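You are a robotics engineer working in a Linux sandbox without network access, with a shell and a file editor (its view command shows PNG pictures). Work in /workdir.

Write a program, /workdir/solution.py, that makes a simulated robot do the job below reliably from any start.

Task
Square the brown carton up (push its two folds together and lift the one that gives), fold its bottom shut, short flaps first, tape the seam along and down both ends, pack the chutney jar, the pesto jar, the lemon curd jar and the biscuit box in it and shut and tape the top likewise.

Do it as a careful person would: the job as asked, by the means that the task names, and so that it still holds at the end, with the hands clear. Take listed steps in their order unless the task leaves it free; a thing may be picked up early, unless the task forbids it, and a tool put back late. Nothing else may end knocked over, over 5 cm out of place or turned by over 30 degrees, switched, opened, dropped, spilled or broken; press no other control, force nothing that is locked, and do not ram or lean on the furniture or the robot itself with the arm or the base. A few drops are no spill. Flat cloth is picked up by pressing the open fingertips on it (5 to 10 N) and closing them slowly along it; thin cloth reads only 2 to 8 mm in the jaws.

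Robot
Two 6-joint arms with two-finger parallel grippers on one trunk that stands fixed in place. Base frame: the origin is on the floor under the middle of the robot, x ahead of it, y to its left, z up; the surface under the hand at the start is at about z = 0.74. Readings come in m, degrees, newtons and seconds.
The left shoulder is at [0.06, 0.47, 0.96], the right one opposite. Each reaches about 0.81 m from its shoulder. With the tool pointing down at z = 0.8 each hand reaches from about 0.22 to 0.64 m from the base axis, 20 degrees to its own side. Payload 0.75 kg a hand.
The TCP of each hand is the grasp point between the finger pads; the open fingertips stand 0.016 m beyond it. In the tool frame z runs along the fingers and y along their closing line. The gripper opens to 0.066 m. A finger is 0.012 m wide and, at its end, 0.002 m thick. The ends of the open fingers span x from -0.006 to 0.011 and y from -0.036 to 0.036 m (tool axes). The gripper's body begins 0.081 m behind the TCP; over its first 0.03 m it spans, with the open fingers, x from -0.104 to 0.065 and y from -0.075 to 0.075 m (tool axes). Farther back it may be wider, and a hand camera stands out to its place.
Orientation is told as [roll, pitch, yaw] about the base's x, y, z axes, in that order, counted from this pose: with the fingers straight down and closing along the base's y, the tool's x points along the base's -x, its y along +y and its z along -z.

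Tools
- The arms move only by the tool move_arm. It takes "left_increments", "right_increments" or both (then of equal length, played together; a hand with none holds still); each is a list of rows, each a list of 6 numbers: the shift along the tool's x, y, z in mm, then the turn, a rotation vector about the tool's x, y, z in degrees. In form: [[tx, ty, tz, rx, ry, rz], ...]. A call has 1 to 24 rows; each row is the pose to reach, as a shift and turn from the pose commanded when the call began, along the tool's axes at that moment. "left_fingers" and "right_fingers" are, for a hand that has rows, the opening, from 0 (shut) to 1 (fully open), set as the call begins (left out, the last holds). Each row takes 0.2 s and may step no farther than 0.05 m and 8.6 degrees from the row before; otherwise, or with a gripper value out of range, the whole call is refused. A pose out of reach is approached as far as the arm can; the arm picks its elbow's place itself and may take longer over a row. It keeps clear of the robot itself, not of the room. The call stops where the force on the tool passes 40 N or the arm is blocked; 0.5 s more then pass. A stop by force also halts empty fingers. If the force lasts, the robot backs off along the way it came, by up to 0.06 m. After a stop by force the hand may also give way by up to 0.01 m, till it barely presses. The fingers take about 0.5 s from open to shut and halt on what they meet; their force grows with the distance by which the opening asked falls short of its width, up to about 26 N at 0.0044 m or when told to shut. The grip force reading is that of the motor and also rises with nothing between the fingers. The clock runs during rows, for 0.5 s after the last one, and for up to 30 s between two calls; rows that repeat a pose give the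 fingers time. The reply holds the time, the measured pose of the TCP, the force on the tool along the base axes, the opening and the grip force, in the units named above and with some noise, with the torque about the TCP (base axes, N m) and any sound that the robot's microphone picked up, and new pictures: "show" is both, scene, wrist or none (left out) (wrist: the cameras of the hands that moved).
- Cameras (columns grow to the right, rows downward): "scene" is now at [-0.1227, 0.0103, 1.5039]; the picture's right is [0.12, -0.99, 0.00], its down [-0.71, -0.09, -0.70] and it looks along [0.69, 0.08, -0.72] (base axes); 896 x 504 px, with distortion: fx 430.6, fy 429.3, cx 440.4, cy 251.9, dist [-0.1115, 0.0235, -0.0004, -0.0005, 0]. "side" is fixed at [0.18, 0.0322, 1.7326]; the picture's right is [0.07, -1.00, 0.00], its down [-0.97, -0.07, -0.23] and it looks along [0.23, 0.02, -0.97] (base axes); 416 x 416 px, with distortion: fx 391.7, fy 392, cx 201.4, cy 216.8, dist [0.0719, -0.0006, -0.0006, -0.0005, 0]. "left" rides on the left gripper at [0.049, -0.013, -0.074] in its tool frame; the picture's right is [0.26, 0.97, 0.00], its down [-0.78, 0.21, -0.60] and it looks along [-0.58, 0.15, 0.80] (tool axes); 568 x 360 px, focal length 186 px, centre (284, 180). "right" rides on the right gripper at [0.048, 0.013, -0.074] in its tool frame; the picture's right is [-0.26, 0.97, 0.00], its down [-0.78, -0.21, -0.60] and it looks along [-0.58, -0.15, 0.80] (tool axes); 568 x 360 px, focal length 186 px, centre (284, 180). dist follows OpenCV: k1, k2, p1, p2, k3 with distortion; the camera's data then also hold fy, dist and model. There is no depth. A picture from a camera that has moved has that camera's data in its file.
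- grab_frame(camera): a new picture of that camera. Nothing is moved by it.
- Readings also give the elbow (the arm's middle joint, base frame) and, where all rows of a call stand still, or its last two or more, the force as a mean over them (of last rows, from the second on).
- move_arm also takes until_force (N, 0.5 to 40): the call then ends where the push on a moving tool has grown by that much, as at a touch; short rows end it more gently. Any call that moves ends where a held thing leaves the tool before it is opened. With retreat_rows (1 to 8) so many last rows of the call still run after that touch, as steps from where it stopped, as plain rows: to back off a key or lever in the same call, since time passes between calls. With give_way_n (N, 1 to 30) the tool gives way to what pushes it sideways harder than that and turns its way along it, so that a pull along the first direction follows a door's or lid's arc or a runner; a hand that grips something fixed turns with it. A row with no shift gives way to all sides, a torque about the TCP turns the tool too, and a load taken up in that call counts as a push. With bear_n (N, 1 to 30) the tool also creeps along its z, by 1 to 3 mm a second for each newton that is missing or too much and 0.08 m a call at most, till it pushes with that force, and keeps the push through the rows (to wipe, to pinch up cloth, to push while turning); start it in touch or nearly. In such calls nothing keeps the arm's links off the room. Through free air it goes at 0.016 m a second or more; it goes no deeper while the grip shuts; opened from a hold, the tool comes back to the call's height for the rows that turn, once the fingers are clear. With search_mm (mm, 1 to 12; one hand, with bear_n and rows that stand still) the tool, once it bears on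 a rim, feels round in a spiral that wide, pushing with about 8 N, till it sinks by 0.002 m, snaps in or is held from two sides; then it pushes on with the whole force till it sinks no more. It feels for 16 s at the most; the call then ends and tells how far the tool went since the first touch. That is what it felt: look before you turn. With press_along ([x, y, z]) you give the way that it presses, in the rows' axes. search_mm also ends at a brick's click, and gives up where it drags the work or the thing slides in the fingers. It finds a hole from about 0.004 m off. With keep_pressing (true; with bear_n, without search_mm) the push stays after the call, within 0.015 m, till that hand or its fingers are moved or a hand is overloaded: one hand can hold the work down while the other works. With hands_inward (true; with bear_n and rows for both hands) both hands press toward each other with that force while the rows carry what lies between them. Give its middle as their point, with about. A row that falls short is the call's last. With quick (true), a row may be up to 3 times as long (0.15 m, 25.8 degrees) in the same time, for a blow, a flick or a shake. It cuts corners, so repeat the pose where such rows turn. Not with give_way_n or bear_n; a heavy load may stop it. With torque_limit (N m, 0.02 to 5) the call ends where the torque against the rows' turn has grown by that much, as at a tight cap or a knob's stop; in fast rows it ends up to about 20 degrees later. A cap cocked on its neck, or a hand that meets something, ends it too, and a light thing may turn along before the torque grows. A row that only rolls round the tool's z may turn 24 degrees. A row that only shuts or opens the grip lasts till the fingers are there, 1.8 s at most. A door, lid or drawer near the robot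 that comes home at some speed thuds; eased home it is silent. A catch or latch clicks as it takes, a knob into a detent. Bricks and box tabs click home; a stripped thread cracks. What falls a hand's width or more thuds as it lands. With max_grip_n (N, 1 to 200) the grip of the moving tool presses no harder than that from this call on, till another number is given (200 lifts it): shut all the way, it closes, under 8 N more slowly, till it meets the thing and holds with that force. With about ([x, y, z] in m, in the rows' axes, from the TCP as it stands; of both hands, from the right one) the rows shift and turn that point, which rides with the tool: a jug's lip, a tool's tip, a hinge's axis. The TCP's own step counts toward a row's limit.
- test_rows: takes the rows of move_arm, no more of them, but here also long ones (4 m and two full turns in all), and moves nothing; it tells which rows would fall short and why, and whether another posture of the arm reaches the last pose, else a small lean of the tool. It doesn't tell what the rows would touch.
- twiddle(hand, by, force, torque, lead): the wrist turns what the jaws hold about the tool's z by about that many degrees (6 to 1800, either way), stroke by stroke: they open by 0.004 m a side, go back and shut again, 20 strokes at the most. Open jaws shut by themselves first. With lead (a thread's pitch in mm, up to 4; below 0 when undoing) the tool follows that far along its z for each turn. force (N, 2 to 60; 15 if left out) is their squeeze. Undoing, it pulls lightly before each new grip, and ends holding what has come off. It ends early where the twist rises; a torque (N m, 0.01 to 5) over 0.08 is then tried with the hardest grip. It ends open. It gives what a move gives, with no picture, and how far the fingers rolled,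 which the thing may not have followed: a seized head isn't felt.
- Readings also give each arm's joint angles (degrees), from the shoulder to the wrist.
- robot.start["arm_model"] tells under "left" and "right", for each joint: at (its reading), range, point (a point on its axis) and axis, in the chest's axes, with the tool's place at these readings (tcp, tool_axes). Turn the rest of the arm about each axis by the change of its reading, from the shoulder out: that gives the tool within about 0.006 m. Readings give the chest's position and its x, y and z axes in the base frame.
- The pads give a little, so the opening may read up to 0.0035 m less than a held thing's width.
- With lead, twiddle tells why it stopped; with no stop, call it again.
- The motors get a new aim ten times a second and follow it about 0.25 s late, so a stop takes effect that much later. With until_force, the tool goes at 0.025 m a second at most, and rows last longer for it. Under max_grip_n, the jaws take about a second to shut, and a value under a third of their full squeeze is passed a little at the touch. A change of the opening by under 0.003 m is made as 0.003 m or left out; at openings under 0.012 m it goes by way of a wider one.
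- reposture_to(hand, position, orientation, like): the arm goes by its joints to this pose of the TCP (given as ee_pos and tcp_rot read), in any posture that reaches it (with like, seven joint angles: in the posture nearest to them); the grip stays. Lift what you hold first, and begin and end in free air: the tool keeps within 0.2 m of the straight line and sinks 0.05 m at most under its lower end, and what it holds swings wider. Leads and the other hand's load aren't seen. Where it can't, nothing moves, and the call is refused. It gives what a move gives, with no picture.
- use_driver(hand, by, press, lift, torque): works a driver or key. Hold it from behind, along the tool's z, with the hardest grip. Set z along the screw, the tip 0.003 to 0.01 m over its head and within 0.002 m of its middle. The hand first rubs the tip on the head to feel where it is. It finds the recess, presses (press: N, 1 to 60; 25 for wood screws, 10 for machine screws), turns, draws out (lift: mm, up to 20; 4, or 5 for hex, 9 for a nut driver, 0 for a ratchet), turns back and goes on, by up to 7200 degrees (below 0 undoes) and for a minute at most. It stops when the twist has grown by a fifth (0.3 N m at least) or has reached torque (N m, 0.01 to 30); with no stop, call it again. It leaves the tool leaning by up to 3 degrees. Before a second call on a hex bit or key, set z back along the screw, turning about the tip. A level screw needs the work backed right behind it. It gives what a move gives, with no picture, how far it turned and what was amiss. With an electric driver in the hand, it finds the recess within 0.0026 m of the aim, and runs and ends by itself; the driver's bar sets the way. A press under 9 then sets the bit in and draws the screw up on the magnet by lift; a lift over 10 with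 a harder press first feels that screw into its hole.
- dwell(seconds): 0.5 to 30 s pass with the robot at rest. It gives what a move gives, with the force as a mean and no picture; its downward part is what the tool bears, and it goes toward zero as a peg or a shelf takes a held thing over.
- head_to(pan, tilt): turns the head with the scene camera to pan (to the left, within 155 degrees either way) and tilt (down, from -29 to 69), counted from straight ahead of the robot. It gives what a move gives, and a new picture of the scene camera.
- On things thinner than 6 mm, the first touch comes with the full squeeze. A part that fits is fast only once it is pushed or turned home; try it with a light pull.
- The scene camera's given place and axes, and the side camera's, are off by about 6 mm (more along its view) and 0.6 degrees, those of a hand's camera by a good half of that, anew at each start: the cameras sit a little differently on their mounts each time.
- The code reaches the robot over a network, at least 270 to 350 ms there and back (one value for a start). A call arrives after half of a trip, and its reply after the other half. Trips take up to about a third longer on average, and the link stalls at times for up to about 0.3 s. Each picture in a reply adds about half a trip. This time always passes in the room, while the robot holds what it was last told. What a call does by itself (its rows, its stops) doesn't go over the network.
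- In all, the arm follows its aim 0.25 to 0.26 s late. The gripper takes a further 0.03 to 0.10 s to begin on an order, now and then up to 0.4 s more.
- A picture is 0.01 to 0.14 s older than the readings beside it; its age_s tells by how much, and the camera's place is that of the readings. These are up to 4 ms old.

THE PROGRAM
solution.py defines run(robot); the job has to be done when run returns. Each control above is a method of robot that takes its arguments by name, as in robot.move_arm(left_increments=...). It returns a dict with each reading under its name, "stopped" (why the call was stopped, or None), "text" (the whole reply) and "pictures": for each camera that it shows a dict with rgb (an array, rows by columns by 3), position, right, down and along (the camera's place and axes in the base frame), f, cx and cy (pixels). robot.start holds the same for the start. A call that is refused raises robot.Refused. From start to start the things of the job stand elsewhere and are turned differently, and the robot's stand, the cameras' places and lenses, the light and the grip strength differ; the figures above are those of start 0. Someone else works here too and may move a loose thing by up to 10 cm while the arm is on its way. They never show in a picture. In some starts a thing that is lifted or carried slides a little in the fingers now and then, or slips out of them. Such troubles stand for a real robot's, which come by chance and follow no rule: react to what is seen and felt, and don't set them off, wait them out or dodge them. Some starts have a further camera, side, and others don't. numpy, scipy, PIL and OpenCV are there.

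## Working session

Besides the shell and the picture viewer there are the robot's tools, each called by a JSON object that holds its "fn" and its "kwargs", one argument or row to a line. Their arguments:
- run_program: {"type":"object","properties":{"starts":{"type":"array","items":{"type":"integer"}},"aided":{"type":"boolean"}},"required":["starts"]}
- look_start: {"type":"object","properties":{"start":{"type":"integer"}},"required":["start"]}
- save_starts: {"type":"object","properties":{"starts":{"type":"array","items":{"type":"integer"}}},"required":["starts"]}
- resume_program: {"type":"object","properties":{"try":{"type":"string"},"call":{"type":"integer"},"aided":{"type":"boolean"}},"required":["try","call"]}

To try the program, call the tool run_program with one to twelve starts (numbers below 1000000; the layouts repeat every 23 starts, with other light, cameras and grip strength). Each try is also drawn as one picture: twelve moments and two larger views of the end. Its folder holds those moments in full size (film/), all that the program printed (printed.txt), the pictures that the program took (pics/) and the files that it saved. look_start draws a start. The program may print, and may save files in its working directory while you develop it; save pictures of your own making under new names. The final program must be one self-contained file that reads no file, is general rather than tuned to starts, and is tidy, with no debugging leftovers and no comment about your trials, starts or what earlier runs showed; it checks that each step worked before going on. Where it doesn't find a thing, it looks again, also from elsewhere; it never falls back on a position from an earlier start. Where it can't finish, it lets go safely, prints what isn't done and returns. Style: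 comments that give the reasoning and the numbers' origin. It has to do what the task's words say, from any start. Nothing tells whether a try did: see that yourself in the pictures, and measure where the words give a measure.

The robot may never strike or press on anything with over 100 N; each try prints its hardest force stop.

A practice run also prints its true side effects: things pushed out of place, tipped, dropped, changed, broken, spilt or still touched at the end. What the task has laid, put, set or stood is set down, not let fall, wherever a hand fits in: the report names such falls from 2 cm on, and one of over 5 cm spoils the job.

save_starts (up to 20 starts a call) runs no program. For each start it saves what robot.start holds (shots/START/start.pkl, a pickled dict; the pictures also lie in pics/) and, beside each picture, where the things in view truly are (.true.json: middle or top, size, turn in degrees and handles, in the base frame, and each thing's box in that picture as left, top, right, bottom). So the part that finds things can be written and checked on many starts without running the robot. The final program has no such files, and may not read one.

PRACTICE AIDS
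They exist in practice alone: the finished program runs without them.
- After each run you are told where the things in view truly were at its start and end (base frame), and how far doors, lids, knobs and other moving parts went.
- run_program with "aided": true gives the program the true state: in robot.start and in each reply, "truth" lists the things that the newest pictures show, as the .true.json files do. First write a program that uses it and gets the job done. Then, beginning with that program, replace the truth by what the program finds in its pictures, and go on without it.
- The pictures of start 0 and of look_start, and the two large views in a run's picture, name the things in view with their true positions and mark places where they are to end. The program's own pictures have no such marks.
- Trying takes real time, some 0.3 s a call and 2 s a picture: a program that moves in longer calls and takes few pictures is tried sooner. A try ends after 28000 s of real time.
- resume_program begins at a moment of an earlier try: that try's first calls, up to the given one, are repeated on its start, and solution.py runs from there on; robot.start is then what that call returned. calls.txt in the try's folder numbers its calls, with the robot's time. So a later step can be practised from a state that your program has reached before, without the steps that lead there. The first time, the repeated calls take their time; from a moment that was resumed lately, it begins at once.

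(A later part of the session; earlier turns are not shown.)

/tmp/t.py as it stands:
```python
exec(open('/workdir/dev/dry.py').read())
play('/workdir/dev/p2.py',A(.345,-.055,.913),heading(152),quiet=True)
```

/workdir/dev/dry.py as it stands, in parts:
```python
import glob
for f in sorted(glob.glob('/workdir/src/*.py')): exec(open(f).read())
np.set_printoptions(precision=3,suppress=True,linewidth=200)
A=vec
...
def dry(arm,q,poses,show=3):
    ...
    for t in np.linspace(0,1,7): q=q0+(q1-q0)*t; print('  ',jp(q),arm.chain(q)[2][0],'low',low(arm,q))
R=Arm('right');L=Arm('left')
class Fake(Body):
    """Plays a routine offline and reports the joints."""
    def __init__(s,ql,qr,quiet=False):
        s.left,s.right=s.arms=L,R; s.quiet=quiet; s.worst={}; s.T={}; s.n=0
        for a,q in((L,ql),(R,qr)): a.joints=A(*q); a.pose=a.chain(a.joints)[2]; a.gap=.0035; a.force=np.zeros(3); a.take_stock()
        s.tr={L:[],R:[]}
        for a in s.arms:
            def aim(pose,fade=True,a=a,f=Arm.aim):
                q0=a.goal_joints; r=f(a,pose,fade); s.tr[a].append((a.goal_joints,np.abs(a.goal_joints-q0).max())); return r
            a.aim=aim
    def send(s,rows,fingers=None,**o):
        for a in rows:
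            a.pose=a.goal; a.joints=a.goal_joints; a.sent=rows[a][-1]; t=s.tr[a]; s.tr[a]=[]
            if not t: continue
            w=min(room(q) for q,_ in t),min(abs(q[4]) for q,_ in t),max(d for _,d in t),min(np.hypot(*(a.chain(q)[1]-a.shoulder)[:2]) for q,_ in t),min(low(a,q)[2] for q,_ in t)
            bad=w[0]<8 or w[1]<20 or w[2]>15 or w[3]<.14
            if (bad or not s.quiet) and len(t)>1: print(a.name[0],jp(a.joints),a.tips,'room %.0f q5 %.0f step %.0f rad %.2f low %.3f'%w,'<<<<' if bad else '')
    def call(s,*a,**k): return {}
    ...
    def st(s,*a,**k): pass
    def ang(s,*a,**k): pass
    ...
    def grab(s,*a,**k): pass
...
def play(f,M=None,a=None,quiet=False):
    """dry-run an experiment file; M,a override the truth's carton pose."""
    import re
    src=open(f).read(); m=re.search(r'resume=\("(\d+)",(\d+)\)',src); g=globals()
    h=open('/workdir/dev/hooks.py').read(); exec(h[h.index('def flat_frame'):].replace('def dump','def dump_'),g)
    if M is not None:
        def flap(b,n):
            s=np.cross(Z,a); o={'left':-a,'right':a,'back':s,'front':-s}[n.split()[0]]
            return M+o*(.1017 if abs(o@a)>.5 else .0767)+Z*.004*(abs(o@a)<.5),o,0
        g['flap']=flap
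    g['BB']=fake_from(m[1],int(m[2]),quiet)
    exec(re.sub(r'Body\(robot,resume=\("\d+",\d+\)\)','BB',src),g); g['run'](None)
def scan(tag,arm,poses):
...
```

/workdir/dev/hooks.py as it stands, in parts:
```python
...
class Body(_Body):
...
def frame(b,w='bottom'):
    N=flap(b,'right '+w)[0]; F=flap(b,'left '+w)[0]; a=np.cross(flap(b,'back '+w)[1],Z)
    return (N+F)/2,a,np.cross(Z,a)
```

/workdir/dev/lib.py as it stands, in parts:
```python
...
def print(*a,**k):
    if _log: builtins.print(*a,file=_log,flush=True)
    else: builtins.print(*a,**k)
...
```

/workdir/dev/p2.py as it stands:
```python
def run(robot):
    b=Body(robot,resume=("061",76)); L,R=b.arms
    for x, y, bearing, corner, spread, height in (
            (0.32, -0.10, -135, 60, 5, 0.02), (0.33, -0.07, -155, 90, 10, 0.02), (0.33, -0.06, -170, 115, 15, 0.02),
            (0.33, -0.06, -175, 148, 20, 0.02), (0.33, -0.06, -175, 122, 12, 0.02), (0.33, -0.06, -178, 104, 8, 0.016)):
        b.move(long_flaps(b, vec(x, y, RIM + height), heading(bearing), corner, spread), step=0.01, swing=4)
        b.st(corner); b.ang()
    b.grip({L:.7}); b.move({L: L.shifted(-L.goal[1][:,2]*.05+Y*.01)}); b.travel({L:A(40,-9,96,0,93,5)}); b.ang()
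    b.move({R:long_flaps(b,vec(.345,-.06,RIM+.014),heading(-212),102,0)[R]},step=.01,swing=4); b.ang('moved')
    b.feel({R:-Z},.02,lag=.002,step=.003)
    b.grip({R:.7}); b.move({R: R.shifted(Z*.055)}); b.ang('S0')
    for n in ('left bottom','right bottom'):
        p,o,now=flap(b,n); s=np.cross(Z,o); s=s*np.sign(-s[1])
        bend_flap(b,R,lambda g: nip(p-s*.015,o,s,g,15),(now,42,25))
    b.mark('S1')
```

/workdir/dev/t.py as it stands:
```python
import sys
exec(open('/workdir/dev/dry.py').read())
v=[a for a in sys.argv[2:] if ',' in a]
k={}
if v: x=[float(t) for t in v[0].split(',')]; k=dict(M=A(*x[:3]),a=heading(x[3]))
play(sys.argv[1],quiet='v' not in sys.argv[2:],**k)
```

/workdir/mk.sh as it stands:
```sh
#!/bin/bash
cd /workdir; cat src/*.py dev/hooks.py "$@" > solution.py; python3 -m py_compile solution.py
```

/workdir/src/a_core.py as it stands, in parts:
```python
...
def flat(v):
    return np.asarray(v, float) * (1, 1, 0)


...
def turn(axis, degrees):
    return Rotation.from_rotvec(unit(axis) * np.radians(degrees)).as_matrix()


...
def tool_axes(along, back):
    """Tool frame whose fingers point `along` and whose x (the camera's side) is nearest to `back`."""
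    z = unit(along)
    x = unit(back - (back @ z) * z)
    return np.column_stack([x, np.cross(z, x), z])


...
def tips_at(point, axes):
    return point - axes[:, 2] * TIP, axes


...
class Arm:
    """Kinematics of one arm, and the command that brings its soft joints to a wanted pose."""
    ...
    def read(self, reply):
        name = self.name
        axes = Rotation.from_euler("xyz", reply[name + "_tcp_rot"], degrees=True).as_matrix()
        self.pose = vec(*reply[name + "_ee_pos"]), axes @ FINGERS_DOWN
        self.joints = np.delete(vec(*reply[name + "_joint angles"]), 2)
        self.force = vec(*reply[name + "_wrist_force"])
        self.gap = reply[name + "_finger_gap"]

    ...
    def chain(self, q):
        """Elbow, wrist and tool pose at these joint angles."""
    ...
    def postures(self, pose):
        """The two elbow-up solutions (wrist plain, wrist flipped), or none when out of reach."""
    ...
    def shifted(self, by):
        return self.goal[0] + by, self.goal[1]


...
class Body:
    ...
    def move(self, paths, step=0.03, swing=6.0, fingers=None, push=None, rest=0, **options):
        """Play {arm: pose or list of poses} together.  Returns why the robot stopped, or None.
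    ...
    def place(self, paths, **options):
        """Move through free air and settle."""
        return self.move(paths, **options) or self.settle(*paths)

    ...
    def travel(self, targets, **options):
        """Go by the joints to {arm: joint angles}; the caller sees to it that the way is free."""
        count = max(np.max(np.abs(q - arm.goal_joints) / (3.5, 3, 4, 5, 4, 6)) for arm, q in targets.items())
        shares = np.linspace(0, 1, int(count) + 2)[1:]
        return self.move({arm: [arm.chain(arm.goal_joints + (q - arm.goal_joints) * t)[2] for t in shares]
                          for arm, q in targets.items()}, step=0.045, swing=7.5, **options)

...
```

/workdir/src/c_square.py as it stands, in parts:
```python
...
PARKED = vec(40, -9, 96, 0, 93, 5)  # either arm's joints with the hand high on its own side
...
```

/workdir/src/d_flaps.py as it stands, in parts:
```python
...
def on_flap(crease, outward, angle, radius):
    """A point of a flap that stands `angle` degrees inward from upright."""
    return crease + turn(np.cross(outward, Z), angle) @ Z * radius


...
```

```bash
cd /workdir && ./L | sed 's/ | c/|/' 
```

```text
/workdir/runs/070_start0/ 04:30
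60 #77 l tip[0.33  0.003 0.965] lag[-3.  0.  4.] F[  9. -18.   1.] g0.0027 r tip[ 0.326 -0.185  0.971] lag[ 1. -4. -2.] F[-6. -3. -2.] g0.0025
 #78 frB=-6 lw=50| [0.303, -0.022, 0.88] -133.0 93 
90 #79 l tip[0.336 0.029 0.96 ] lag[-6. -4.  6.] F[  9. -11.  -2.] g0.0032 r tip[ 0.343 -0.149  0.969] lag[ 2. -0. -0.] F[-7. -6. -1.] g0.0025
 #80 baB=-3 frB=-14 lw=78| [0.304, 0.009, 0.875] -153.0 91 
115 #81 l tip[0.328 0.034 0.953] lag[-6. -4.  8.] F[ 7. -5. -4.] g0.0036 r tip[ 0.357 -0.133  0.97 ] lag[-3.  5. -1.] F[-5. -7. -1.] g0.0025
 #82 baB=-4 frB=-30 lw=106| [0.293, 0.011, 0.871] -170.0 89 
148 #83 l tip[0.312 0.013 0.946] lag[-11.  -9.   9.] F[ 1.  8. -0.] g0.0038 r tip[ 0.388 -0.113  0.968] lag[-11.  14.   0.] F[ -7. -14.   1.] g0.0034
 #84 frB=-41 lw=135| [0.275, -0.015, 0.869] -174.0 87 
122 #85 l tip[0.326 0.022 0.961] lag[-2. -2.  4.] F[-6.  9. -3.] g0.0029 r tip[ 0.363 -0.132  0.968] lag[-8.  7.  1.] F[6. 4. 0.] g0.0025
 #86 frB=-27 lw=116| [0.289, 0.009, 0.876] -175.0 91 
104 #87 l tip[0.338 0.023 0.973] lag[-6. -2. -4.] F[-8. 19. -3.] g0.0027 r tip[ 0.337 -0.135  0.966] lag[-8.  9.  3.] F[ 5. -2. -3.] g0.0025
 #88 lw=98| [0.301, 0.03, 0.887] -173.0 96 
 #92 baB=-3 frB=-9 lw=84| [0.317, 0.038, 0.877] -169.0 92 
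moved #94 frB=-9 lw=84| [0.398, 0.009, 0.867] 150.0 89 
S0 #99 frB=-9 lw=84| [0.398, 0.01, 0.866] 150.0 90 
pinched #103 r tip[ 0.453 -0.09   0.949] lag[-1. -2. -2.] F[-1. -1.  3.] g0.0025
 #104 frB=-9 lw=84| [0.394, 0.011, 0.867] 152.0 90 
bent #105 r tip[ 0.434 -0.078  0.94 ] lag[-1.  0. -1.] F[ 0. -1.  3.] g0.0025
 #106 frB=-9 leB=40 lw=83| [0.391, 0.013, 0.867] 152.0 90 
bent #107 r tip[ 0.44  -0.079  0.946] lag[-0. -4. -2.] F[ 2.  4. -4.] g0.0025
 #108 frB=-9 leB=25 lw=83| [0.39, 0.014, 0.868] 153.0 90 
left #111 frB=-9 leB=18 lw=83| [0.391, 0.013, 0.866] 153.0 90 
pinched #115 r tip[0.268 0.008 0.947] lag[-2. -1.  0.] F[-4. -8.  1.] g0.0025
 #116 frB=-9 leB=18 lw=82| [0.387, 0.021, 0.866] 155.0 90 
bent #117 r tip[ 0.287 -0.003  0.946] lag[-1. -2. -8.] F[1. 2. 9.] g0.0025
 #118 baB=-4 frB=-9 leB=18 lw=82 riB=38| [0.387, 0.019, 0.866] 157.0 90 
bent #119 r tip[0.28  0.    0.948] lag[-2. -1. -4.] F[ 1.  1. -2.] g0.0025
 #120 frB=-9 leB=18 lw=82 riB=22| [0.388, 0.02, 0.866] 157.0 90 
left #123 frB=-9 leB=18 lw=82 riB=17| [0.388, 0.02, 0.866] 157.0 90 
== MARK S1 123
 #127 l tip[ 0.258 -0.006  0.962] lag[-0. -0.  1.] F[-1. -2.  2.] g0.0000 r tip[ 0.397 -0.084  0.972] lag[-0.  1.  0.] F[ 1. -1. -2.] g0.0659
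 #128 frB=-9 leB=18 lw=82 riB=17| [0.388, 0.02, 0.866] 157.0 90 
25 #129 l tip[ 0.275 -0.014  0.959] lag[-1. -0. -0.] F[-6. 10.  2.] g0.0000 r tip[ 0.38  -0.075  0.966] lag[ 1. -2.  2.] F[12. 10.  2.] g0.0659
 #130 frB=-9 leB=32 lw=81 riB=28| [0.391, 0.016, 0.866] 156.0 90 
45 #131 l tip[ 0.285 -0.024  0.95 ] lag[ 4.  3. -4.] F[-6. 10.  6.] g0.0000 r tip[ 0.369 -0.072  0.956] lag[-2.  2.  0.] F[12.  9.  4.] g0.0659
 #132 baB=-6 baT=3 frB=-9 leB=47 lw=81 riB=45| [0.39, 0.013, 0.866] 156.0 90 
60 #133 l tip[ 0.29  -0.03   0.943] lag[  8.   6. -10.] F[-8. 11. 12.] g0.0000 r tip[ 0.362 -0.07   0.945] lag[-4.  3. -1.] F[9. 7. 5.] g0.0659
 #134 baB=-11 baT=5 frB=-12 leB=59 lw=81 riB=57| [0.39, 0.01, 0.866] 156.0 90 
75 #135 l tip[ 0.298 -0.032  0.935] lag[  4.   6. -17.] F[-4.  3. 19.] g0.0000 r tip[ 0.359 -0.07   0.933] lag[-6.  6. -2.] F[7. 4. 8.] g0.0655
 #136 baB=-10 baT=5 frB=-14 leB=73 lw=84 riB=70| [0.39, 0.01, 0.866] 156.0 90 
88 #137 l tip[ 0.304 -0.025  0.912] lag[-3. -1.  1.] F[ 0. -1.  6.] g0.0000 r tip[ 0.357 -0.069  0.914] lag[-6.  5.  3.] F[3. 0. 6.] g0.0659
 #138 frB=-14 leB=90 lw=87 riB=105| [0.387, 0.011, 0.866] 152.0 90 
== MARK S2 139
```

```bash
cd /workdir
cat > dev/q4.py <<'E'
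def slide(b,h,target,tries=5):
    for _ in range(tries):
        e=flat(target-h.tips)
        if np.linalg.norm(e)<.0015: break
        b.move({h:h.shifted(e*.9)},step=.008)
    b.move({h:h.shifted(-flat(h.lag)*.7)})
def run(robot):
    b=Body(robot,resume=("070",138)); L,R=b.arms
    M,a,s=frame(b)
    slide(b,R,M+s*.018); b.st('slid'); b.ang(); b.grab('right')
    b.move({L:[L.shifted(Z*.03+a*.02),L.shifted(Z*.11+a*.08)]},push={L:0*Z}); b.st('straddle'); b.ang(); b.grab('right')
    M,a,s=frame(b); Lc=M-s*.0767+Z*.004; Rc=M+s*.0767+Z*.004
    def left(g,r=.06,l=60): return tips_at(on_flap(Lc,-s,g,r)+turn(np.cross(-s,Z),g)@-s*.006,tool_axes(s*np.sin(np.radians(l))-Z*np.cos(np.radians(l)),Z))
    b.move({L:L.shifted(Y*.12+Z*.02)})
    b.travel({L:L.postures((left(-35)[0]+Z*.04-s*.01,left(0)[1]))[0]})
    b.place({L:left(-32)}); b.ang()
    for g in (0,15,30,45,60):
        b.move({L:left(g)},step=.01,push={L:turn(np.cross(-s,Z),g)@s*3}); b.st(g); b.ang()
    if b.T['brown carton front bottom flap']['now']<35: return
    b.move({R:R.shifted(Z*.1+s*.02)},push={R:0*Z}); b.ang('off')
    for g in (75,90,97):
        b.move({L:left(g,l=50)},step=.01,push={L:turn(np.cross(-s,Z),g)@s*4}); b.st(g); b.ang()
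E
python3 dev/t.py dev/q4.py ; ./mk.sh dev/q4.py
```

```text
(no output)
```

{"fn": "resume_program", "kwargs": {
  "try": "070_start0",
  "call": 138,
  "aided": true
}}

```text
start 0: the program ran to its end; ended at 224 s after 26 calls; force stops 0; side effects: carton left bottom is still touched; carton right bottom is still touched; carton front bottom is still touched; picture: runs/071_start0/film.png
truly, at the start (base frame, m): brown carton middle [0.358, 0.006, 0.742], turned -72.0 degrees; chutney jar middle [0.684, 0.192, 0.778], turned 73.0 degrees; brown carton inside top [0.316, -0.008, 0.818], turned -72.0 degrees; pesto jar middle [0.605, 0.204, 0.778], turned 82.0 degrees; lemon curd jar middle [0.526, 0.217, 0.778], turned 91.0 degrees; biscuit box middle [0.447, 0.229, 0.774], turned 81.0 degrees; brown carton back bottom flap middle [0.319, -0.164, 0.751], turned to 0.0 degrees (shut 90.0, open 0.0); brown carton back wall middle [0.404, -0.137, 0.751], turned to 178.0 degrees (shut 90.0, open 0.0); brown carton front bottom flap middle [0.274, -0.021, 0.742], turned to 0.0 degrees (shut 90.0, open 0.0); brown carton left bottom flap middle [0.27, 0.004, 0.748], turned to 0.0 degrees (shut 90.0, open 0.0); brown carton left wall middle [0.351, 0.03, 0.748], turned to 2.0 degrees (shut 90.0, open 0.0); brown carton back top flap middle [0.488, -0.11, 0.751], turned to 0.0 degrees (shut 90.0, open 0.0); brown carton front top flap middle [0.443, 0.033, 0.742], turned to 0.0 degrees (shut 90.0, open 0.0); brown carton left top flap middle [0.432, 0.055, 0.748], turned to 0.0 degrees (shut 90.0, open 0.0); pantry tray middle [0.558, 0.212, 0.746], turned 81.0 degrees
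truly, at the end (base frame, m): brown carton middle [0.377, -0.027, 0.866], turned 138.0 degrees; chutney jar middle [0.684, 0.192, 0.778], turned 73.0 degrees; brown carton inside top [0.326, -0.084, 0.911], turned 138.0 degrees; pesto jar middle [0.605, 0.204, 0.778], turned 82.0 degrees; lemon curd jar middle [0.526, 0.217, 0.778], turned 91.0 degrees; biscuit box middle [0.447, 0.229, 0.774], turned 81.0 degrees; brown carton front bottom flap middle [0.372, -0.033, 0.955], turned to 11.5 degrees (shut 90.0, open 0.0); brown carton right bottom flap middle [0.275, -0.04, 0.914], turned to 88.7 degrees (shut 90.0, open 0.0); brown carton left bottom flap middle [0.372, -0.124, 0.915], turned to 87.1 degrees (shut 90.0, open 0.0); brown carton back bottom flap middle [0.269, -0.138, 0.955], turned to -1.3 degrees (shut 90.0, open 0.0); brown carton back wall middle [0.27, -0.137, 0.866], turned to 92.3 degrees (shut 90.0, open 0.0); brown carton right wall middle [0.248, -0.014, 0.866], turned to 87.7 degrees (shut 90.0, open 0.0); brown carton left wall middle [0.399, -0.151, 0.866], turned to 87.7 degrees (shut 90.0, open 0.0); brown carton front top flap middle [0.377, -0.027, 0.778], turned to 0.2 degrees (shut 90.0, open 0.0); brown carton right top flap middle [0.249, -0.014, 0.782], turned to 0.9 degrees (shut 90.0, open 0.0); brown carton back top flap middle [0.271, -0.136, 0.778], turned to 2.8 degrees (shut 90.0, open 0.0)
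truly, parts that move: brown carton back bottom flap turns from 90 (shut) to 0 (open) degrees: 0 at the start, -10.7 to 0.1 on the way, -1.3 at the end; brown carton back wall turns from 90 (shut) to 0 (open) degrees: 178 at the start, 45 to 178 on the way, 92.3 at the end; brown carton front bottom flap turns from 90 (shut) to 0 (open) degrees: 0 at the start, -40.7 to 15.6 on the way, 11.5 at the end; brown carton left bottom flap turns from 90 (shut) to 0 (open) degrees: 0 at the start, -1.4 to 89.8 on the way, 87.1 at the end; brown carton left wall turns from 90 (shut) to 0 (open) degrees: 2 at the start, 2 to 135 on the way, 87.7 at the end; brown carton back top flap turns from 90 (shut) to 0 (open) degrees: 0 at the start, -0.8 to 5 on the way, 2.8 at the end; brown carton front top flap turns from 90 (shut) to 0 (open) degrees: 0 at the start, -2.1 to 1.1 on the way, 0.2 at the end; brown carton left top flap turns from 90 (shut) to 0 (open) degrees: 0 at the start, -1.2 to 0 on the way, -1.1 at the end
```

```bash
cd /workdir && ./L | sed 's/ | c/|/'; python3 dev/mont.py last scene 1.0 4 280,100,700,450 -8:
```

```text
/workdir/runs/071_start0/ 04:34
slid #144 l tip[ 0.304 -0.023  0.908] lag[-3. -2.  5.] F[-0.  1.  5.] g0.0000 r tip[ 0.339 -0.071  0.916] lag[ 1. -0.  1.] F[ 7. 10.  2.] g0.0659
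 #145 frB=-14 leB=88 lw=88 riB=105| [0.376, 0.009, 0.866] 149.0 90 
straddle #147 l tip[0.229 0.01  1.023] lag[ 1.  2. -0.] F[ 1. -2. -3.] g0.0000 r tip[ 0.339 -0.071  0.916] lag[1. 0. 1.] F[6. 9. 3.] g0.0659
 #148 frB=-14 leB=88 lw=88 riB=90| [0.375, 0.009, 0.866] 149.0 90 
 #154 frB=-11 leB=87 lw=87 riB=88| [0.418, -0.032, 0.866] 123.0 90 
0 #155 l tip[0.377 0.015 0.978] lag[-2.  0. -1.] F[ 3.  1. -4.] g0.0000 r tip[ 0.338 -0.071  0.919] lag[ 1.  0. -2.] F[2. 3. 3.] g0.0659
 #156 leB=87 lw=87 riB=88| [0.404, -0.024, 0.867] 128.0 90 
15 #157 l tip[0.369 0.002 0.979] lag[-1.  0. -3.] F[-6.  7.  0.] g0.0000 r tip[ 0.337 -0.071  0.919] lag[ 2. -0. -2.] F[2. 3. 3.] g0.0659
 #158 frB=10 leB=87 lw=88 riB=88| [0.4, -0.023, 0.867] 129.0 90 
30 #159 l tip[ 0.366 -0.009  0.972] lag[-6. -2.  0.] F[-2.  6.  0.] g0.0000 r tip[ 0.337 -0.07   0.919] lag[ 3. -0. -2.] F[0. 3. 2.] g0.0659
 #160 frB=16 leB=86 lw=88 riB=88| [0.395, -0.023, 0.866] 131.0 90 
45 #161 l tip[ 0.364 -0.017  0.964] lag[-11.  -6.  -1.] F[-4. 10.  2.] g0.0000 r tip[ 0.337 -0.071  0.919] lag[ 3.  0. -2.] F[1. 2. 3.] g0.0659
 #162 baT=3 frB=15 leB=86 lw=88 riB=88| [0.387, -0.023, 0.866] 134.0 90 
60 #163 l tip[ 0.367 -0.024  0.952] lag[-19.  -9.  -0.] F[4. 2. 4.] g0.0000 r tip[ 0.337 -0.072  0.918] lag[ 3.  1. -1.] F[-0.  0.  3.] g0.0657
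 #164 baT=3 frB=12 leB=87 lw=88 riB=89| [0.378, -0.027, 0.866] 137.0 90 
/workdir/runs/071_start0 8 (1680, 700)
```

View /workdir/v/m.png

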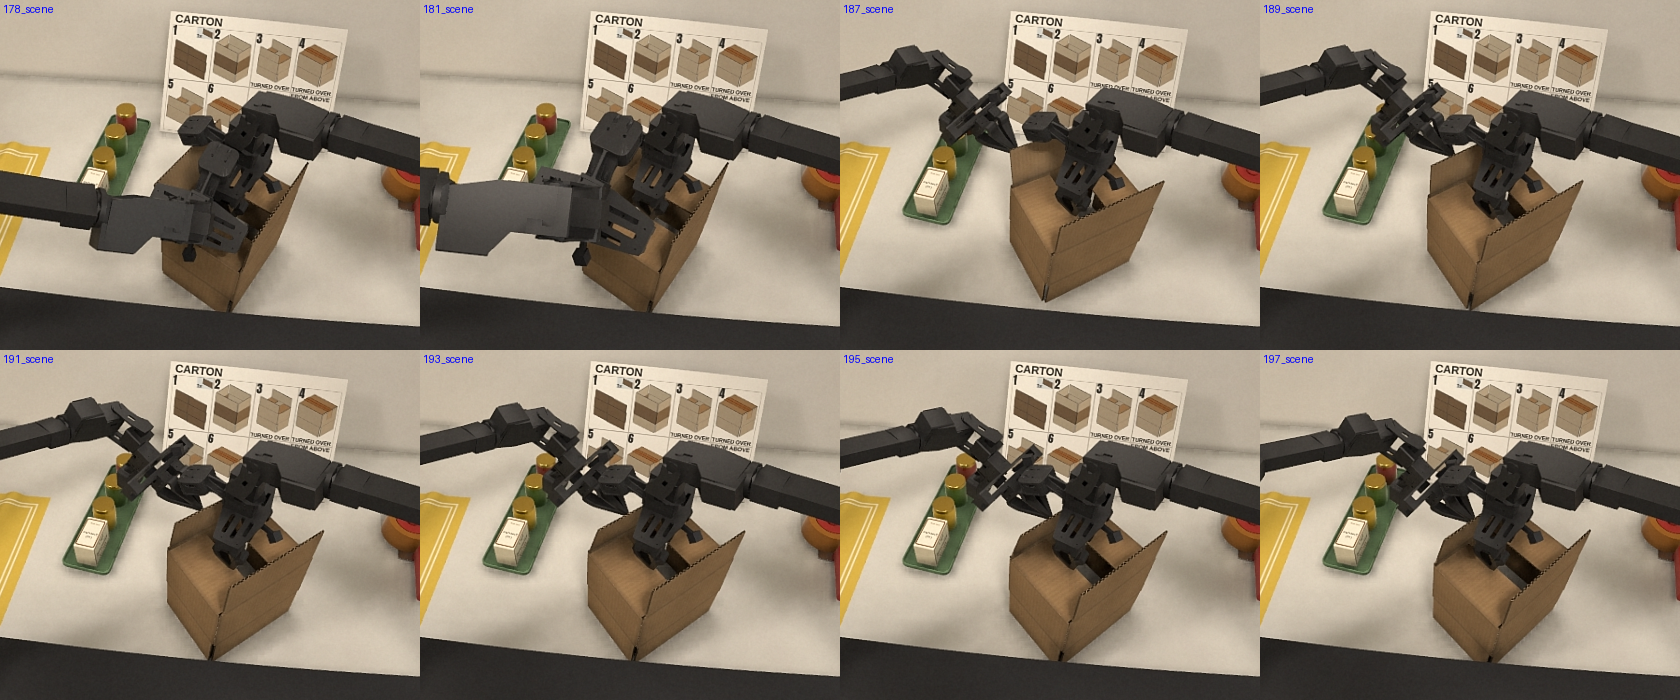

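```bash
cd /workdir
python3 - <<'E'
s=open('dev/dry.py').read()
s=s.replace("R=Arm('right');L=Arm('left')","""R=Arm('right');L=Arm('left')
def _box(x,y,z,d=.012):
    g=[np.linspace(a,b,int(abs(b-a)/d)+2) for a,b in(x,y,z)]; P=np.stack(np.meshgrid(*g,indexing='ij'),-1).reshape(-1,3)
    return P[np.any([np.isclose(P[:,i],e) for i,r in enumerate((x,y,z)) for e in r],0)]
def handpts(arm): return np.vstack([_box((-.03,.03),(-.075,.075),(-.111,-.081)),_box((-.104,-.04),(-.022,.022),(-.13,-.085)),_box((.037,.065),(.013*arm.sign-.013,.013*arm.sign+.013),(-.088,-.06)),_box((-.035,.035),(-.035,.035),(-.22,-.111))])
HP={R:handpts(R),L:handpts(L)}
OBST={}
def clear(arm,q):
    p,Rm=arm.chain(q)[2]; P=p+HP[arm]@Rm.T; o={}
    for n,(c,ax,h) in OBST.items():
        d=np.abs((P-c)@ax)-h; o[n]=(np.linalg.norm(np.maximum(d,0),axis=1)+np.minimum(d.max(1),0)).min()
    return o,P
def carton_obst(M,a,up=.078):
    ax=np.column_stack([a,np.cross(Z,a),Z]); top=M[2]+up
    OBST['box']=(A(M[0],M[1],(top+.74)/2),ax,A(.104,.079,(top-.74)/2))
OBST['plat']=(A(0,0,.6),np.eye(3),A(.2,.6,.225))""")
s=s.replace("""        for a in rows:
            a.pose=a.goal;""","""        from scipy.spatial import cKDTree
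        n=max(len(s.tr[a]) for a in s.arms); cl={a:{} for a in s.arms}; hh=9
        for i in range(n):
            PP=[]
            for a in s.arms:
                o,P=clear(a,s.tr[a][min(i,len(s.tr[a])-1)][0] if s.tr[a] else a.goal_joints); PP.append(P)
                for k,v in o.items(): cl[a][k]=min(v,cl[a].get(k,9))
            hh=min(hh,cKDTree(PP[0]).query(PP[1])[0].min())
        for a in rows:
            a.pose=a.goal;""")
s=s.replace("bad=w[0]<8 or w[1]<20 or w[2]>15 or w[3]<.14","bad=w[0]<8 or w[1]<20 or w[2]>17 or w[3]<.14 or hh<.012 or min(cl[a].values())<.008")
s=s.replace("%w,'<<<<'","%w,'hh %.3f'%hh,*['%s %.3f'%kv for kv in cl[a].items() if kv[1]<.03],'<<<<'")
s=s.replace("    exec(re.sub(r'Body","    try: carton_obst(*g['frame'](g['BB'],os.environ.get('W','bottom'))[:2],float(os.environ.get('UP',.078)))\n    except Exception as e: print('no carton',e)\n    exec(re.sub(r'Body")
s=s.replace("import glob\n","import glob,os\n",1)
open('dev/dry.py','w').write(s)
E
python3 dev/t.py dev/q4.py v
cat > dev/q4.py <<'E'
def run(robot):
    b=Body(robot,resume=("071",148)); L,R=b.arms
    M,a,s=frame(b); Lc=M-s*.0767+Z*.004; Rc=M+s*.0767+Z*.004
    def left(g,r=.06,l=60): return tips_at(on_flap(Lc,-s,g,r)+turn(np.cross(-s,Z),g)@-s*.006,tool_axes(s*np.sin(np.radians(l))-Z*np.cos(np.radians(l)),Z))
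    b.move({R:R.shifted(-Z*.003)},push={R:-Z*5})
    b.move({L:L.shifted(Y*.12+Z*.04)})
    b.travel({L:PARKED})
    b.travel({L:L.postures((left(-35)[0]+Z*.04-s*.03,left(0)[1]))[0]})
    b.place({L:left(-32)}); b.ang()
    for g in (-5,5,15,25,35,45,60):
        b.move({L:left(g)},step=.01,push={L:turn(np.cross(-s,Z),g)@s*3}); b.st(g); b.ang()
    if b.T['brown carton front bottom flap']['now']<35: return
    b.move({R:R.shifted(Z*.1+s*.02)},push={R:0*Z}); b.ang('off')
    for g in (75,90,97):
        b.move({L:left(g,l=50)},step=.01,push={L:turn(np.cross(-s,Z),g)@s*4}); b.st(g); b.ang()
E
echo; python3 dev/t.py dev/q4.py v; ./mk.sh dev/q4.py
```

```text
r    55    28    74     0    78    -8 [ 0.342 -0.071  0.917] room 40 q5 78 step 2 rad 0.49 low 0.917 hh 0.003 box 0.002 <<<<
l    84    10    91   -39    63    74 [0.231 0.012 1.023] room 47 q5 49 step 3 rad 0.41 low 0.928 hh 0.007 box 0.021 <<<<
l    81   -13   114   -38    61    72 [0.231 0.132 1.043] room 64 q5 61 step 5 rad 0.29 low 1.027 hh 0.098 
l    30    32    72    61    81    79 [0.408 0.056 1.003] room 38 q5 62 step 5 rad 0.30 low 0.963 hh 0.013 
l    31    35    75    62    78    74 [0.402 0.045 0.965] room 35 q5 78 step 2 rad 0.50 low 0.925 hh 0.060 
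l    35    34    73    63    76    78 [0.388 0.018 0.977] room 36 q5 76 step 1 rad 0.50 low 0.928 hh 0.030 
l    36    35    72    63    74    79 [0.38  0.004 0.977] room 35 q5 74 step 1 rad 0.51 low 0.937 hh 0.015 
l    38    36    72    63    73    80 [ 0.373 -0.01   0.972] room 34 q5 73 step 1 rad 0.51 low 0.932 hh 0.004 <<<<
l    40    37    72    64    71    79 [ 0.367 -0.021  0.964] room 33 q5 71 step 1 rad 0.51 low 0.924 hh 0.002 <<<<
l    41    38    72    64    70    79 [ 0.362 -0.031  0.952] room 32 q5 70 step 1 rad 0.51 low 0.913 hh 0.001 <<<<

r    55    28    74     0    77    -8 [ 0.34  -0.071  0.914] room 42 q5 77 step 0 rad 0.49 low 0.914 hh 0.085 box -0.001 <<<<
l    81   -13   111   -37    64    69 [0.231 0.132 1.063] room 62 q5 62 step 5 rad 0.29 low 1.031 hh 0.098 
l    40    -9    96     0    93     5 [0.299 0.27  1.066] room 33 q5 67 step 5 rad 0.29 low 1.047 hh 0.156 
l    28    33    71    60    85    77 [0.408 0.07  1.003] room 34 q5 85 step 5 rad 0.33 low 0.963 hh 0.088 
l    32    35    74    62    79    74 [0.391 0.042 0.965] room 35 q5 79 step 3 rad 0.50 low 0.925 hh 0.051 
l    35    34    73    62    78    77 [0.378 0.02  0.976] room 35 q5 78 step 1 rad 0.50 low 0.929 hh 0.028 
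l    36    35    73    62    77    78 [0.373 0.011 0.977] room 35 q5 77 step 1 rad 0.51 low 0.937 hh 0.019 
l    37    35    72    62    76    78 [0.368 0.002 0.977] room 35 q5 76 step 1 rad 0.51 low 0.937 hh 0.010 <<<<
l    38    35    72    63    75    79 [ 0.362 -0.007  0.974] room 35 q5 75 step 1 rad 0.51 low 0.934 hh 0.001 <<<<
l    40    36    72    63    74    79 [ 0.358 -0.015  0.97 ] room 34 q5 74 step 1 rad 0.51 low 0.930 hh 0.001 <<<<
l    41    36    72    63    73    78 [ 0.353 -0.023  0.964] room 34 q5 73 step 1 rad 0.51 low 0.924 hh 0.002 <<<<
l    42    38    72    64    71    78 [ 0.348 -0.032  0.952] room 32 q5 71 step 1 rad 0.51 low 0.913 hh 0.001 <<<<
```

```bash
cd /workdir && sed -i 's/def left(g,r=.06,l=60)/def left(g,r=.063,l=78)/; s/np.cos(np.radians(l)),Z))/np.cos(np.radians(l)),a))/; s/@-s\*.006/@-s*.004/' dev/q4.py && python3 dev/t.py dev/q4.py v; ./mk.sh dev/q4.py
```

```text
r    55    28    74     0    77    -8 [ 0.34  -0.071  0.914] room 42 q5 77 step 0 rad 0.49 low 0.914 hh 0.085 box -0.001 <<<<
l    81   -13   111   -37    64    69 [0.231 0.132 1.063] room 62 q5 62 step 5 rad 0.29 low 1.031 hh 0.098 
l    40    -9    96     0    93     5 [0.299 0.27  1.066] room 33 q5 67 step 5 rad 0.29 low 1.047 hh 0.156 
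l    26    37    75    77    90   -23 [0.408 0.07  1.006] room 33 q5 90 step 5 rad 0.33 low 0.954 hh 0.103 
l    29    40    78    79    86   -27 [0.391 0.042 0.968] room 30 q5 86 step 2 rad 0.50 low 0.916 hh 0.092 
l    32    39    77    80    83   -25 [0.377 0.018 0.979] room 31 q5 83 step 1 rad 0.50 low 0.920 hh 0.066 
l    34    39    77    80    82   -25 [0.372 0.009 0.98 ] room 31 q5 82 step 1 rad 0.50 low 0.927 hh 0.056 
l    35    39    77    81    81   -25 [ 0.366 -0.001  0.979] room 31 q5 81 step 1 rad 0.50 low 0.927 hh 0.046 
l    36    40    77    82    80   -25 [ 0.361 -0.01   0.976] room 30 q5 80 step 1 rad 0.51 low 0.923 hh 0.037 
l    37    40    77    82    79   -25 [ 0.356 -0.018  0.971] room 30 q5 79 step 1 rad 0.51 low 0.919 hh 0.028 
l    38    41    76    83    78   -26 [ 0.351 -0.026  0.964] room 29 q5 78 step 0 rad 0.51 low 0.912 hh 0.019 box 0.027 
l    39    42    76    83    77   -27 [ 0.346 -0.035  0.952] room 28 q5 77 step 1 rad 0.51 low 0.900 hh 0.008 box 0.014 <<<<
```

```bash
cd /workdir && sed -i 's/(-5,5,15,25,35,45,60)/(-5,5,15,25,35,44,52)/; s/for g in (75,90,97)/for g in (62,75,90,97)/; s/left(g,l=50)/left(g,l=max(50,130-g))/' dev/q4.py && python3 dev/t.py dev/q4.py; ./mk.sh dev/q4.py
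```

```text
r    55    28    74     0    77    -8 [ 0.34  -0.071  0.914] room 42 q5 77 step 0 rad 0.49 low 0.914 hh 0.085 box -0.001 <<<<
```

{"fn": "resume_program", "kwargs": {
  "try": "071_start0",
  "call": 148,
  "aided": true
}}

```text
start 0: the program ran to its end; ended at 239 s after 31 calls; force stops 0; side effects: carton front bottom is still touched; picture: runs/072_start0/film.png
truly, at the start (base frame, m): brown carton middle [0.358, 0.006, 0.742], turned -72.0 degrees; chutney jar middle [0.684, 0.192, 0.778], turned 73.0 degrees; brown carton inside top [0.316, -0.008, 0.818], turned -72.0 degrees; pesto jar middle [0.605, 0.204, 0.778], turned 82.0 degrees; lemon curd jar middle [0.526, 0.217, 0.778], turned 91.0 degrees; biscuit box middle [0.447, 0.229, 0.774], turned 81.0 degrees; brown carton back bottom flap middle [0.319, -0.164, 0.751], turned to 0.0 degrees (shut 90.0, open 0.0); brown carton back wall middle [0.404, -0.137, 0.751], turned to 178.0 degrees (shut 90.0, open 0.0); brown carton front bottom flap middle [0.274, -0.021, 0.742], turned to 0.0 degrees (shut 90.0, open 0.0); brown carton left bottom flap middle [0.27, 0.004, 0.748], turned to 0.0 degrees (shut 90.0, open 0.0); brown carton left wall middle [0.351, 0.03, 0.748], turned to 2.0 degrees (shut 90.0, open 0.0); brown carton back top flap middle [0.488, -0.11, 0.751], turned to 0.0 degrees (shut 90.0, open 0.0); brown carton front top flap middle [0.443, 0.033, 0.742], turned to 0.0 degrees (shut 90.0, open 0.0); brown carton left top flap middle [0.432, 0.055, 0.748], turned to 0.0 degrees (shut 90.0, open 0.0); pantry tray middle [0.558, 0.212, 0.746], turned 81.0 degrees
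truly, at the end (base frame, m): brown carton middle [0.376, 0.007, 0.866], turned 149.0 degrees; chutney jar middle [0.684, 0.192, 0.778], turned 73.0 degrees; brown carton inside top [0.337, -0.059, 0.911], turned 149.0 degrees; pesto jar middle [0.605, 0.204, 0.778], turned 82.0 degrees; lemon curd jar middle [0.526, 0.217, 0.778], turned 91.0 degrees; biscuit box middle [0.447, 0.229, 0.774], turned 81.0 degrees; brown carton front bottom flap middle [0.356, -0.026, 0.917], turned to 90.3 degrees (shut 90.0, open 0.0); brown carton left bottom flap middle [0.389, -0.088, 0.913], turned to 90.0 degrees (shut 90.0, open 0.0); brown carton right bottom flap middle [0.278, -0.026, 0.913], turned to 90.0 degrees (shut 90.0, open 0.0); brown carton back bottom flap middle [0.291, -0.122, 0.955], turned to -1.3 degrees (shut 90.0, open 0.0); brown carton left wall middle [0.421, -0.11, 0.866], turned to 87.4 degrees (shut 90.0, open 0.0); brown carton back wall middle [0.292, -0.121, 0.866], turned to 92.6 degrees (shut 90.0, open 0.0); brown carton right wall middle [0.246, -0.005, 0.866], turned to 87.4 degrees (shut 90.0, open 0.0); brown carton front top flap middle [0.375, 0.006, 0.778], turned to 2.2 degrees (shut 90.0, open 0.0); brown carton left top flap middle [0.422, -0.11, 0.782], turned to -1.1 degrees (shut 90.0, open 0.0); brown carton right top flap middle [0.247, -0.005, 0.782], turned to 0.9 degrees (shut 90.0, open 0.0)
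truly, parts that move: brown carton back bottom flap turns from 90 (shut) to 0 (open) degrees: 0 at the start, -1.3 to 0 on the way, -1.3 at the end; brown carton back wall turns from 90 (shut) to 0 (open) degrees: 178 at the start, 92.1 to 178 on the way, 92.6 at the end; brown carton front bottom flap turns from 90 (shut) to 0 (open) degrees: 0 at the start, -13.9 to 90.3 on the way, 90.3 at the end; brown carton left bottom flap turns from 90 (shut) to 0 (open) degrees: 0 at the start, 0 to 90 on the way, 90 at the end; brown carton left wall turns from 90 (shut) to 0 (open) degrees: 2 at the start, 2 to 87.9 on the way, 87.4 at the end; brown carton back top flap turns from 90 (shut) to 0 (open) degrees: 0 at the start, 0 to 2.9 on the way, 2.9 at the end; brown carton front top flap turns from 90 (shut) to 0 (open) degrees: 0 at the start, -1.1 to 2.7 on the way, 2.2 at the end; brown carton left top flap turns from 90 (shut) to 0 (open) degrees: 0 at the start, -1.1 to 0 on the way, -1.1 at the end
```

```bash
cd /workdir && ./L | sed 's/ | c/|/'; python3 dev/mont.py last scene 1.0 4 280,100,700,450 -8:
```

```text
/workdir/runs/072_start0/ 04:37
 #155 frB=-14 leB=89 lw=88 riB=91| [0.375, 0.009, 0.866] 149.0 90 
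-5 #156 l tip[0.375 0.015 0.979] lag[3. 3. 0.] F[ 1.  2. -5.] g0.0000 r tip[ 0.339 -0.071  0.915] lag[ 1.  0. -1.] F[-0.  1.  5.] g0.0659
 #157 frB=-5 leB=89 lw=88 riB=91| [0.375, 0.009, 0.867] 149.0 90 
5 #158 l tip[0.373 0.008 0.981] lag[-1.  1. -1.] F[-0.  4. -5.] g0.0000 r tip[ 0.339 -0.072  0.915] lag[ 1.  1. -1.] F[1. 2. 4.] g0.0659
 #159 leB=90 lw=87 riB=91| [0.376, 0.007, 0.867] 149.0 90 
15 #160 l tip[ 0.368 -0.001  0.981] lag[-2. -0. -2.] F[-5.  8.  0.] g0.0000 r tip[ 0.339 -0.072  0.915] lag[ 1.  1. -1.] F[1. 1. 5.] g0.0659
 #161 frB=8 leB=90 lw=87 riB=91| [0.376, 0.007, 0.867] 149.0 90 
25 #162 l tip[ 0.362 -0.01   0.977] lag[-2.  0. -1.] F[-3.  7.  4.] g0.0000 r tip[ 0.339 -0.072  0.915] lag[ 1.  1. -1.] F[ 1. -0.  5.] g0.0659
 #163 baT=3 frB=18 leB=89 lw=87 riB=91| [0.376, 0.007, 0.866] 149.0 90 
35 #164 l tip[ 0.359 -0.018  0.973] lag[-3. -0. -2.] F[-6. 10.  5.] g0.0000 r tip[ 0.339 -0.072  0.915] lag[ 1.  1. -1.] F[-0.  0.  4.] g0.0659
 #165 baT=3 frB=26 leB=89 lw=87 riB=91| [0.376, 0.006, 0.866] 149.0 90 
44 #166 l tip[ 0.356 -0.024  0.969] lag[-4. -1. -4.] F[-6. 10.  6.] g0.0000 r tip[ 0.339 -0.072  0.915] lag[ 1.  2. -1.] F[-0.  0.  4.] g0.0659
 #167 baT=3 frB=35 leB=89 lw=87 riB=91| [0.376, 0.006, 0.866] 149.0 90 
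52 #168 l tip[ 0.351 -0.032  0.962] lag[-3.  1. -3.] F[-6.  7.  7.] g0.0000 r tip[ 0.339 -0.072  0.915] lag[ 1.  2. -1.] F[ 1. -0.  4.] g0.0659
 #169 baT=3 frB=45 leB=89 lw=87 riB=91| [0.376, 0.006, 0.866] 149.0 90 
off #171 frB=45 leB=89 lw=87 riB=84| [0.375, 0.005, 0.866] 149.0 90 
62 #172 l tip[ 0.348 -0.037  0.957] lag[-3.  1. -7.] F[1. 3. 1.] g0.0000 r tip[ 0.33  -0.088  1.017] lag[-1.  0. -3.] F[ 2.  2. -3.] g0.0659
 #173 frB=49 leB=89 lw=87 riB=85| [0.374, 0.003, 0.866] 149.0 90 
75 #174 l tip[ 0.345 -0.043  0.946] lag[-3.  1. -9.] F[1. 1. 4.] g0.0000 r tip[ 0.33  -0.088  1.018] lag[-1.  0. -4.] F[ 0.  3. -2.] g0.0659
 #175 frB=63 leB=89 lw=87 riB=87| [0.375, 0.004, 0.866] 149.0 90 
90 #176 l tip[ 0.343 -0.045  0.92 ] lag[-2.  1.  1.] F[-4.  5.  5.] g0.0000 r tip[ 0.33  -0.088  1.018] lag[-1.  0. -4.] F[ 2.  3. -3.] g0.0659
 #177 frB=89 frT=3 leB=90 lw=87 riB=90| [0.376, 0.008, 0.866] 149.0 90 
97 #178 l tip[ 0.342 -0.046  0.918] lag[-2.  1. -5.] F[ 3. -2. 12.] g0.0000 r tip[ 0.33  -0.088  1.019] lag[-1.  0. -5.] F[ 1.  3. -2.] g0.0659
 #179 frB=90 leB=90 lw=87 riB=90| [0.376, 0.007, 0.866] 149.0 90 
/workdir/runs/072_start0 8 (1680, 700)
```

View /workdir/v/m.png

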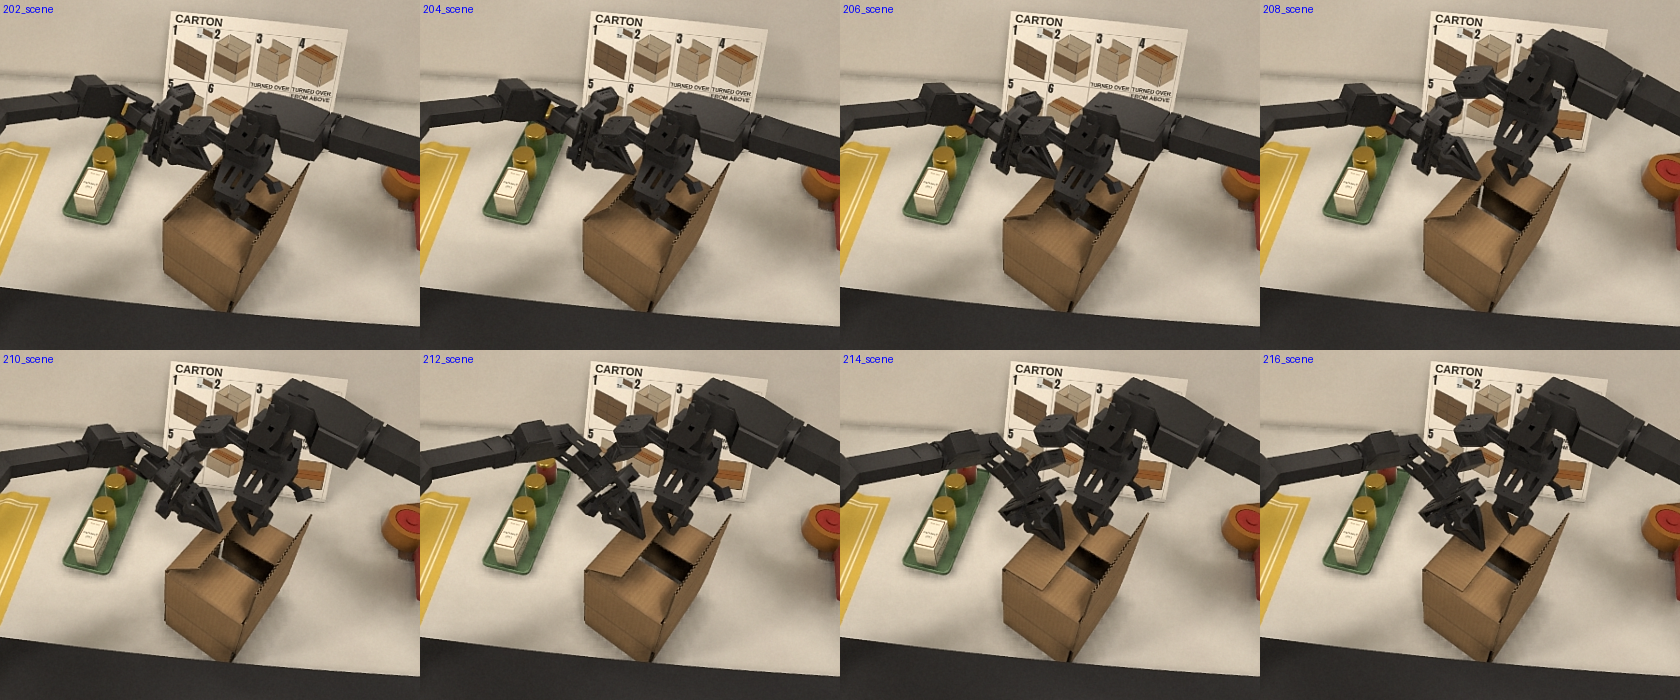

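```bash
cd /workdir
cat > dev/q5.py <<'E'
def run(robot):
    b=Body(robot,resume=("072",179)); L,R=b.arms
    M,a,s=frame(b); Lc=M-s*.0767+Z*.004; Rc=M+s*.0767+Z*.004
    b.move({L:L.shifted(-Z*.003)},push={L:-Z*8})
    def right(g,l,r=.062,off=-.03):
        ax=turn(Z,-4)@turn(a,-l)@tool_axes(-Z,a); y=ax[:,1]*np.sign(ax[:,1]@-s)
        return tips_at(on_flap(Rc+a*off,s,g,r)+turn(np.cross(s,Z),g)@s*.003+y*.034,ax)
    b.move({R:R.shifted(s*.07+Z*.02)})
    b.travel({R:R.postures((right(-12,25)[0]+Z*.04,right(0,25)[1]))[0]})
    b.place({R:right(-12,25)},step=.015)
    for g,f,r in ((3,4,.062),(12,7,.062),(20,7,.062),(30,5,.062),(45,4,.06),(60,4,.057),(75,4,.052),(90,4,.047)):
        b.move({R:right(g,25,r)},step=.01,push={R:turn(np.cross(s,Z),g)@-s*f}); b.st(g); b.ang()
E
python3 dev/t.py dev/q5.py v; ./mk.sh dev/q5.py
```

```text
l    46    40    70    54    66    -7 [ 0.34  -0.044  0.91 ] room 30 q5 66 step 0 rad 0.52 low 0.883 hh 0.064 box -0.017 <<<<
r    54     7    83     0    90    -9 [ 0.294 -0.148  1.034] room 35 q5 90 step 7 rad 0.40 low 1.021 hh 0.073 
r    51    -2    99     2    58    85 [ 0.33  -0.127  1.031] room 38 q5 58 step 6 rad 0.35 low 1.016 hh 0.105 
r    51    -1   105     2    51    84 [ 0.33  -0.127  0.991] room 70 q5 51 step 3 rad 0.35 low 0.976 hh 0.109 
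r    51     2   101     2    52    85 [ 0.338 -0.113  0.993] room 68 q5 51 step 2 rad 0.35 low 0.977 hh 0.100 
r    52     7    96     2    52    86 [ 0.353 -0.089  0.987] room 63 q5 52 step 1 rad 0.38 low 0.971 hh 0.072 
r    52    10    94     2    51    86 [ 0.359 -0.079  0.976] room 60 q5 51 step 1 rad 0.40 low 0.961 hh 0.057 
r    52    12    94     2    49    86 [ 0.363 -0.072  0.962] room 58 q5 49 step 1 rad 0.40 low 0.947 hh 0.045 
r    52    13    95     2    46    86 [ 0.363 -0.071  0.948] room 57 q5 46 step 1 rad 0.41 low 0.933 hh 0.034 box 0.022 
r    52    13    98     2    44    86 [ 0.362 -0.073  0.934] room 57 q5 44 step 1 rad 0.41 low 0.919 hh 0.026 box 0.011 
```

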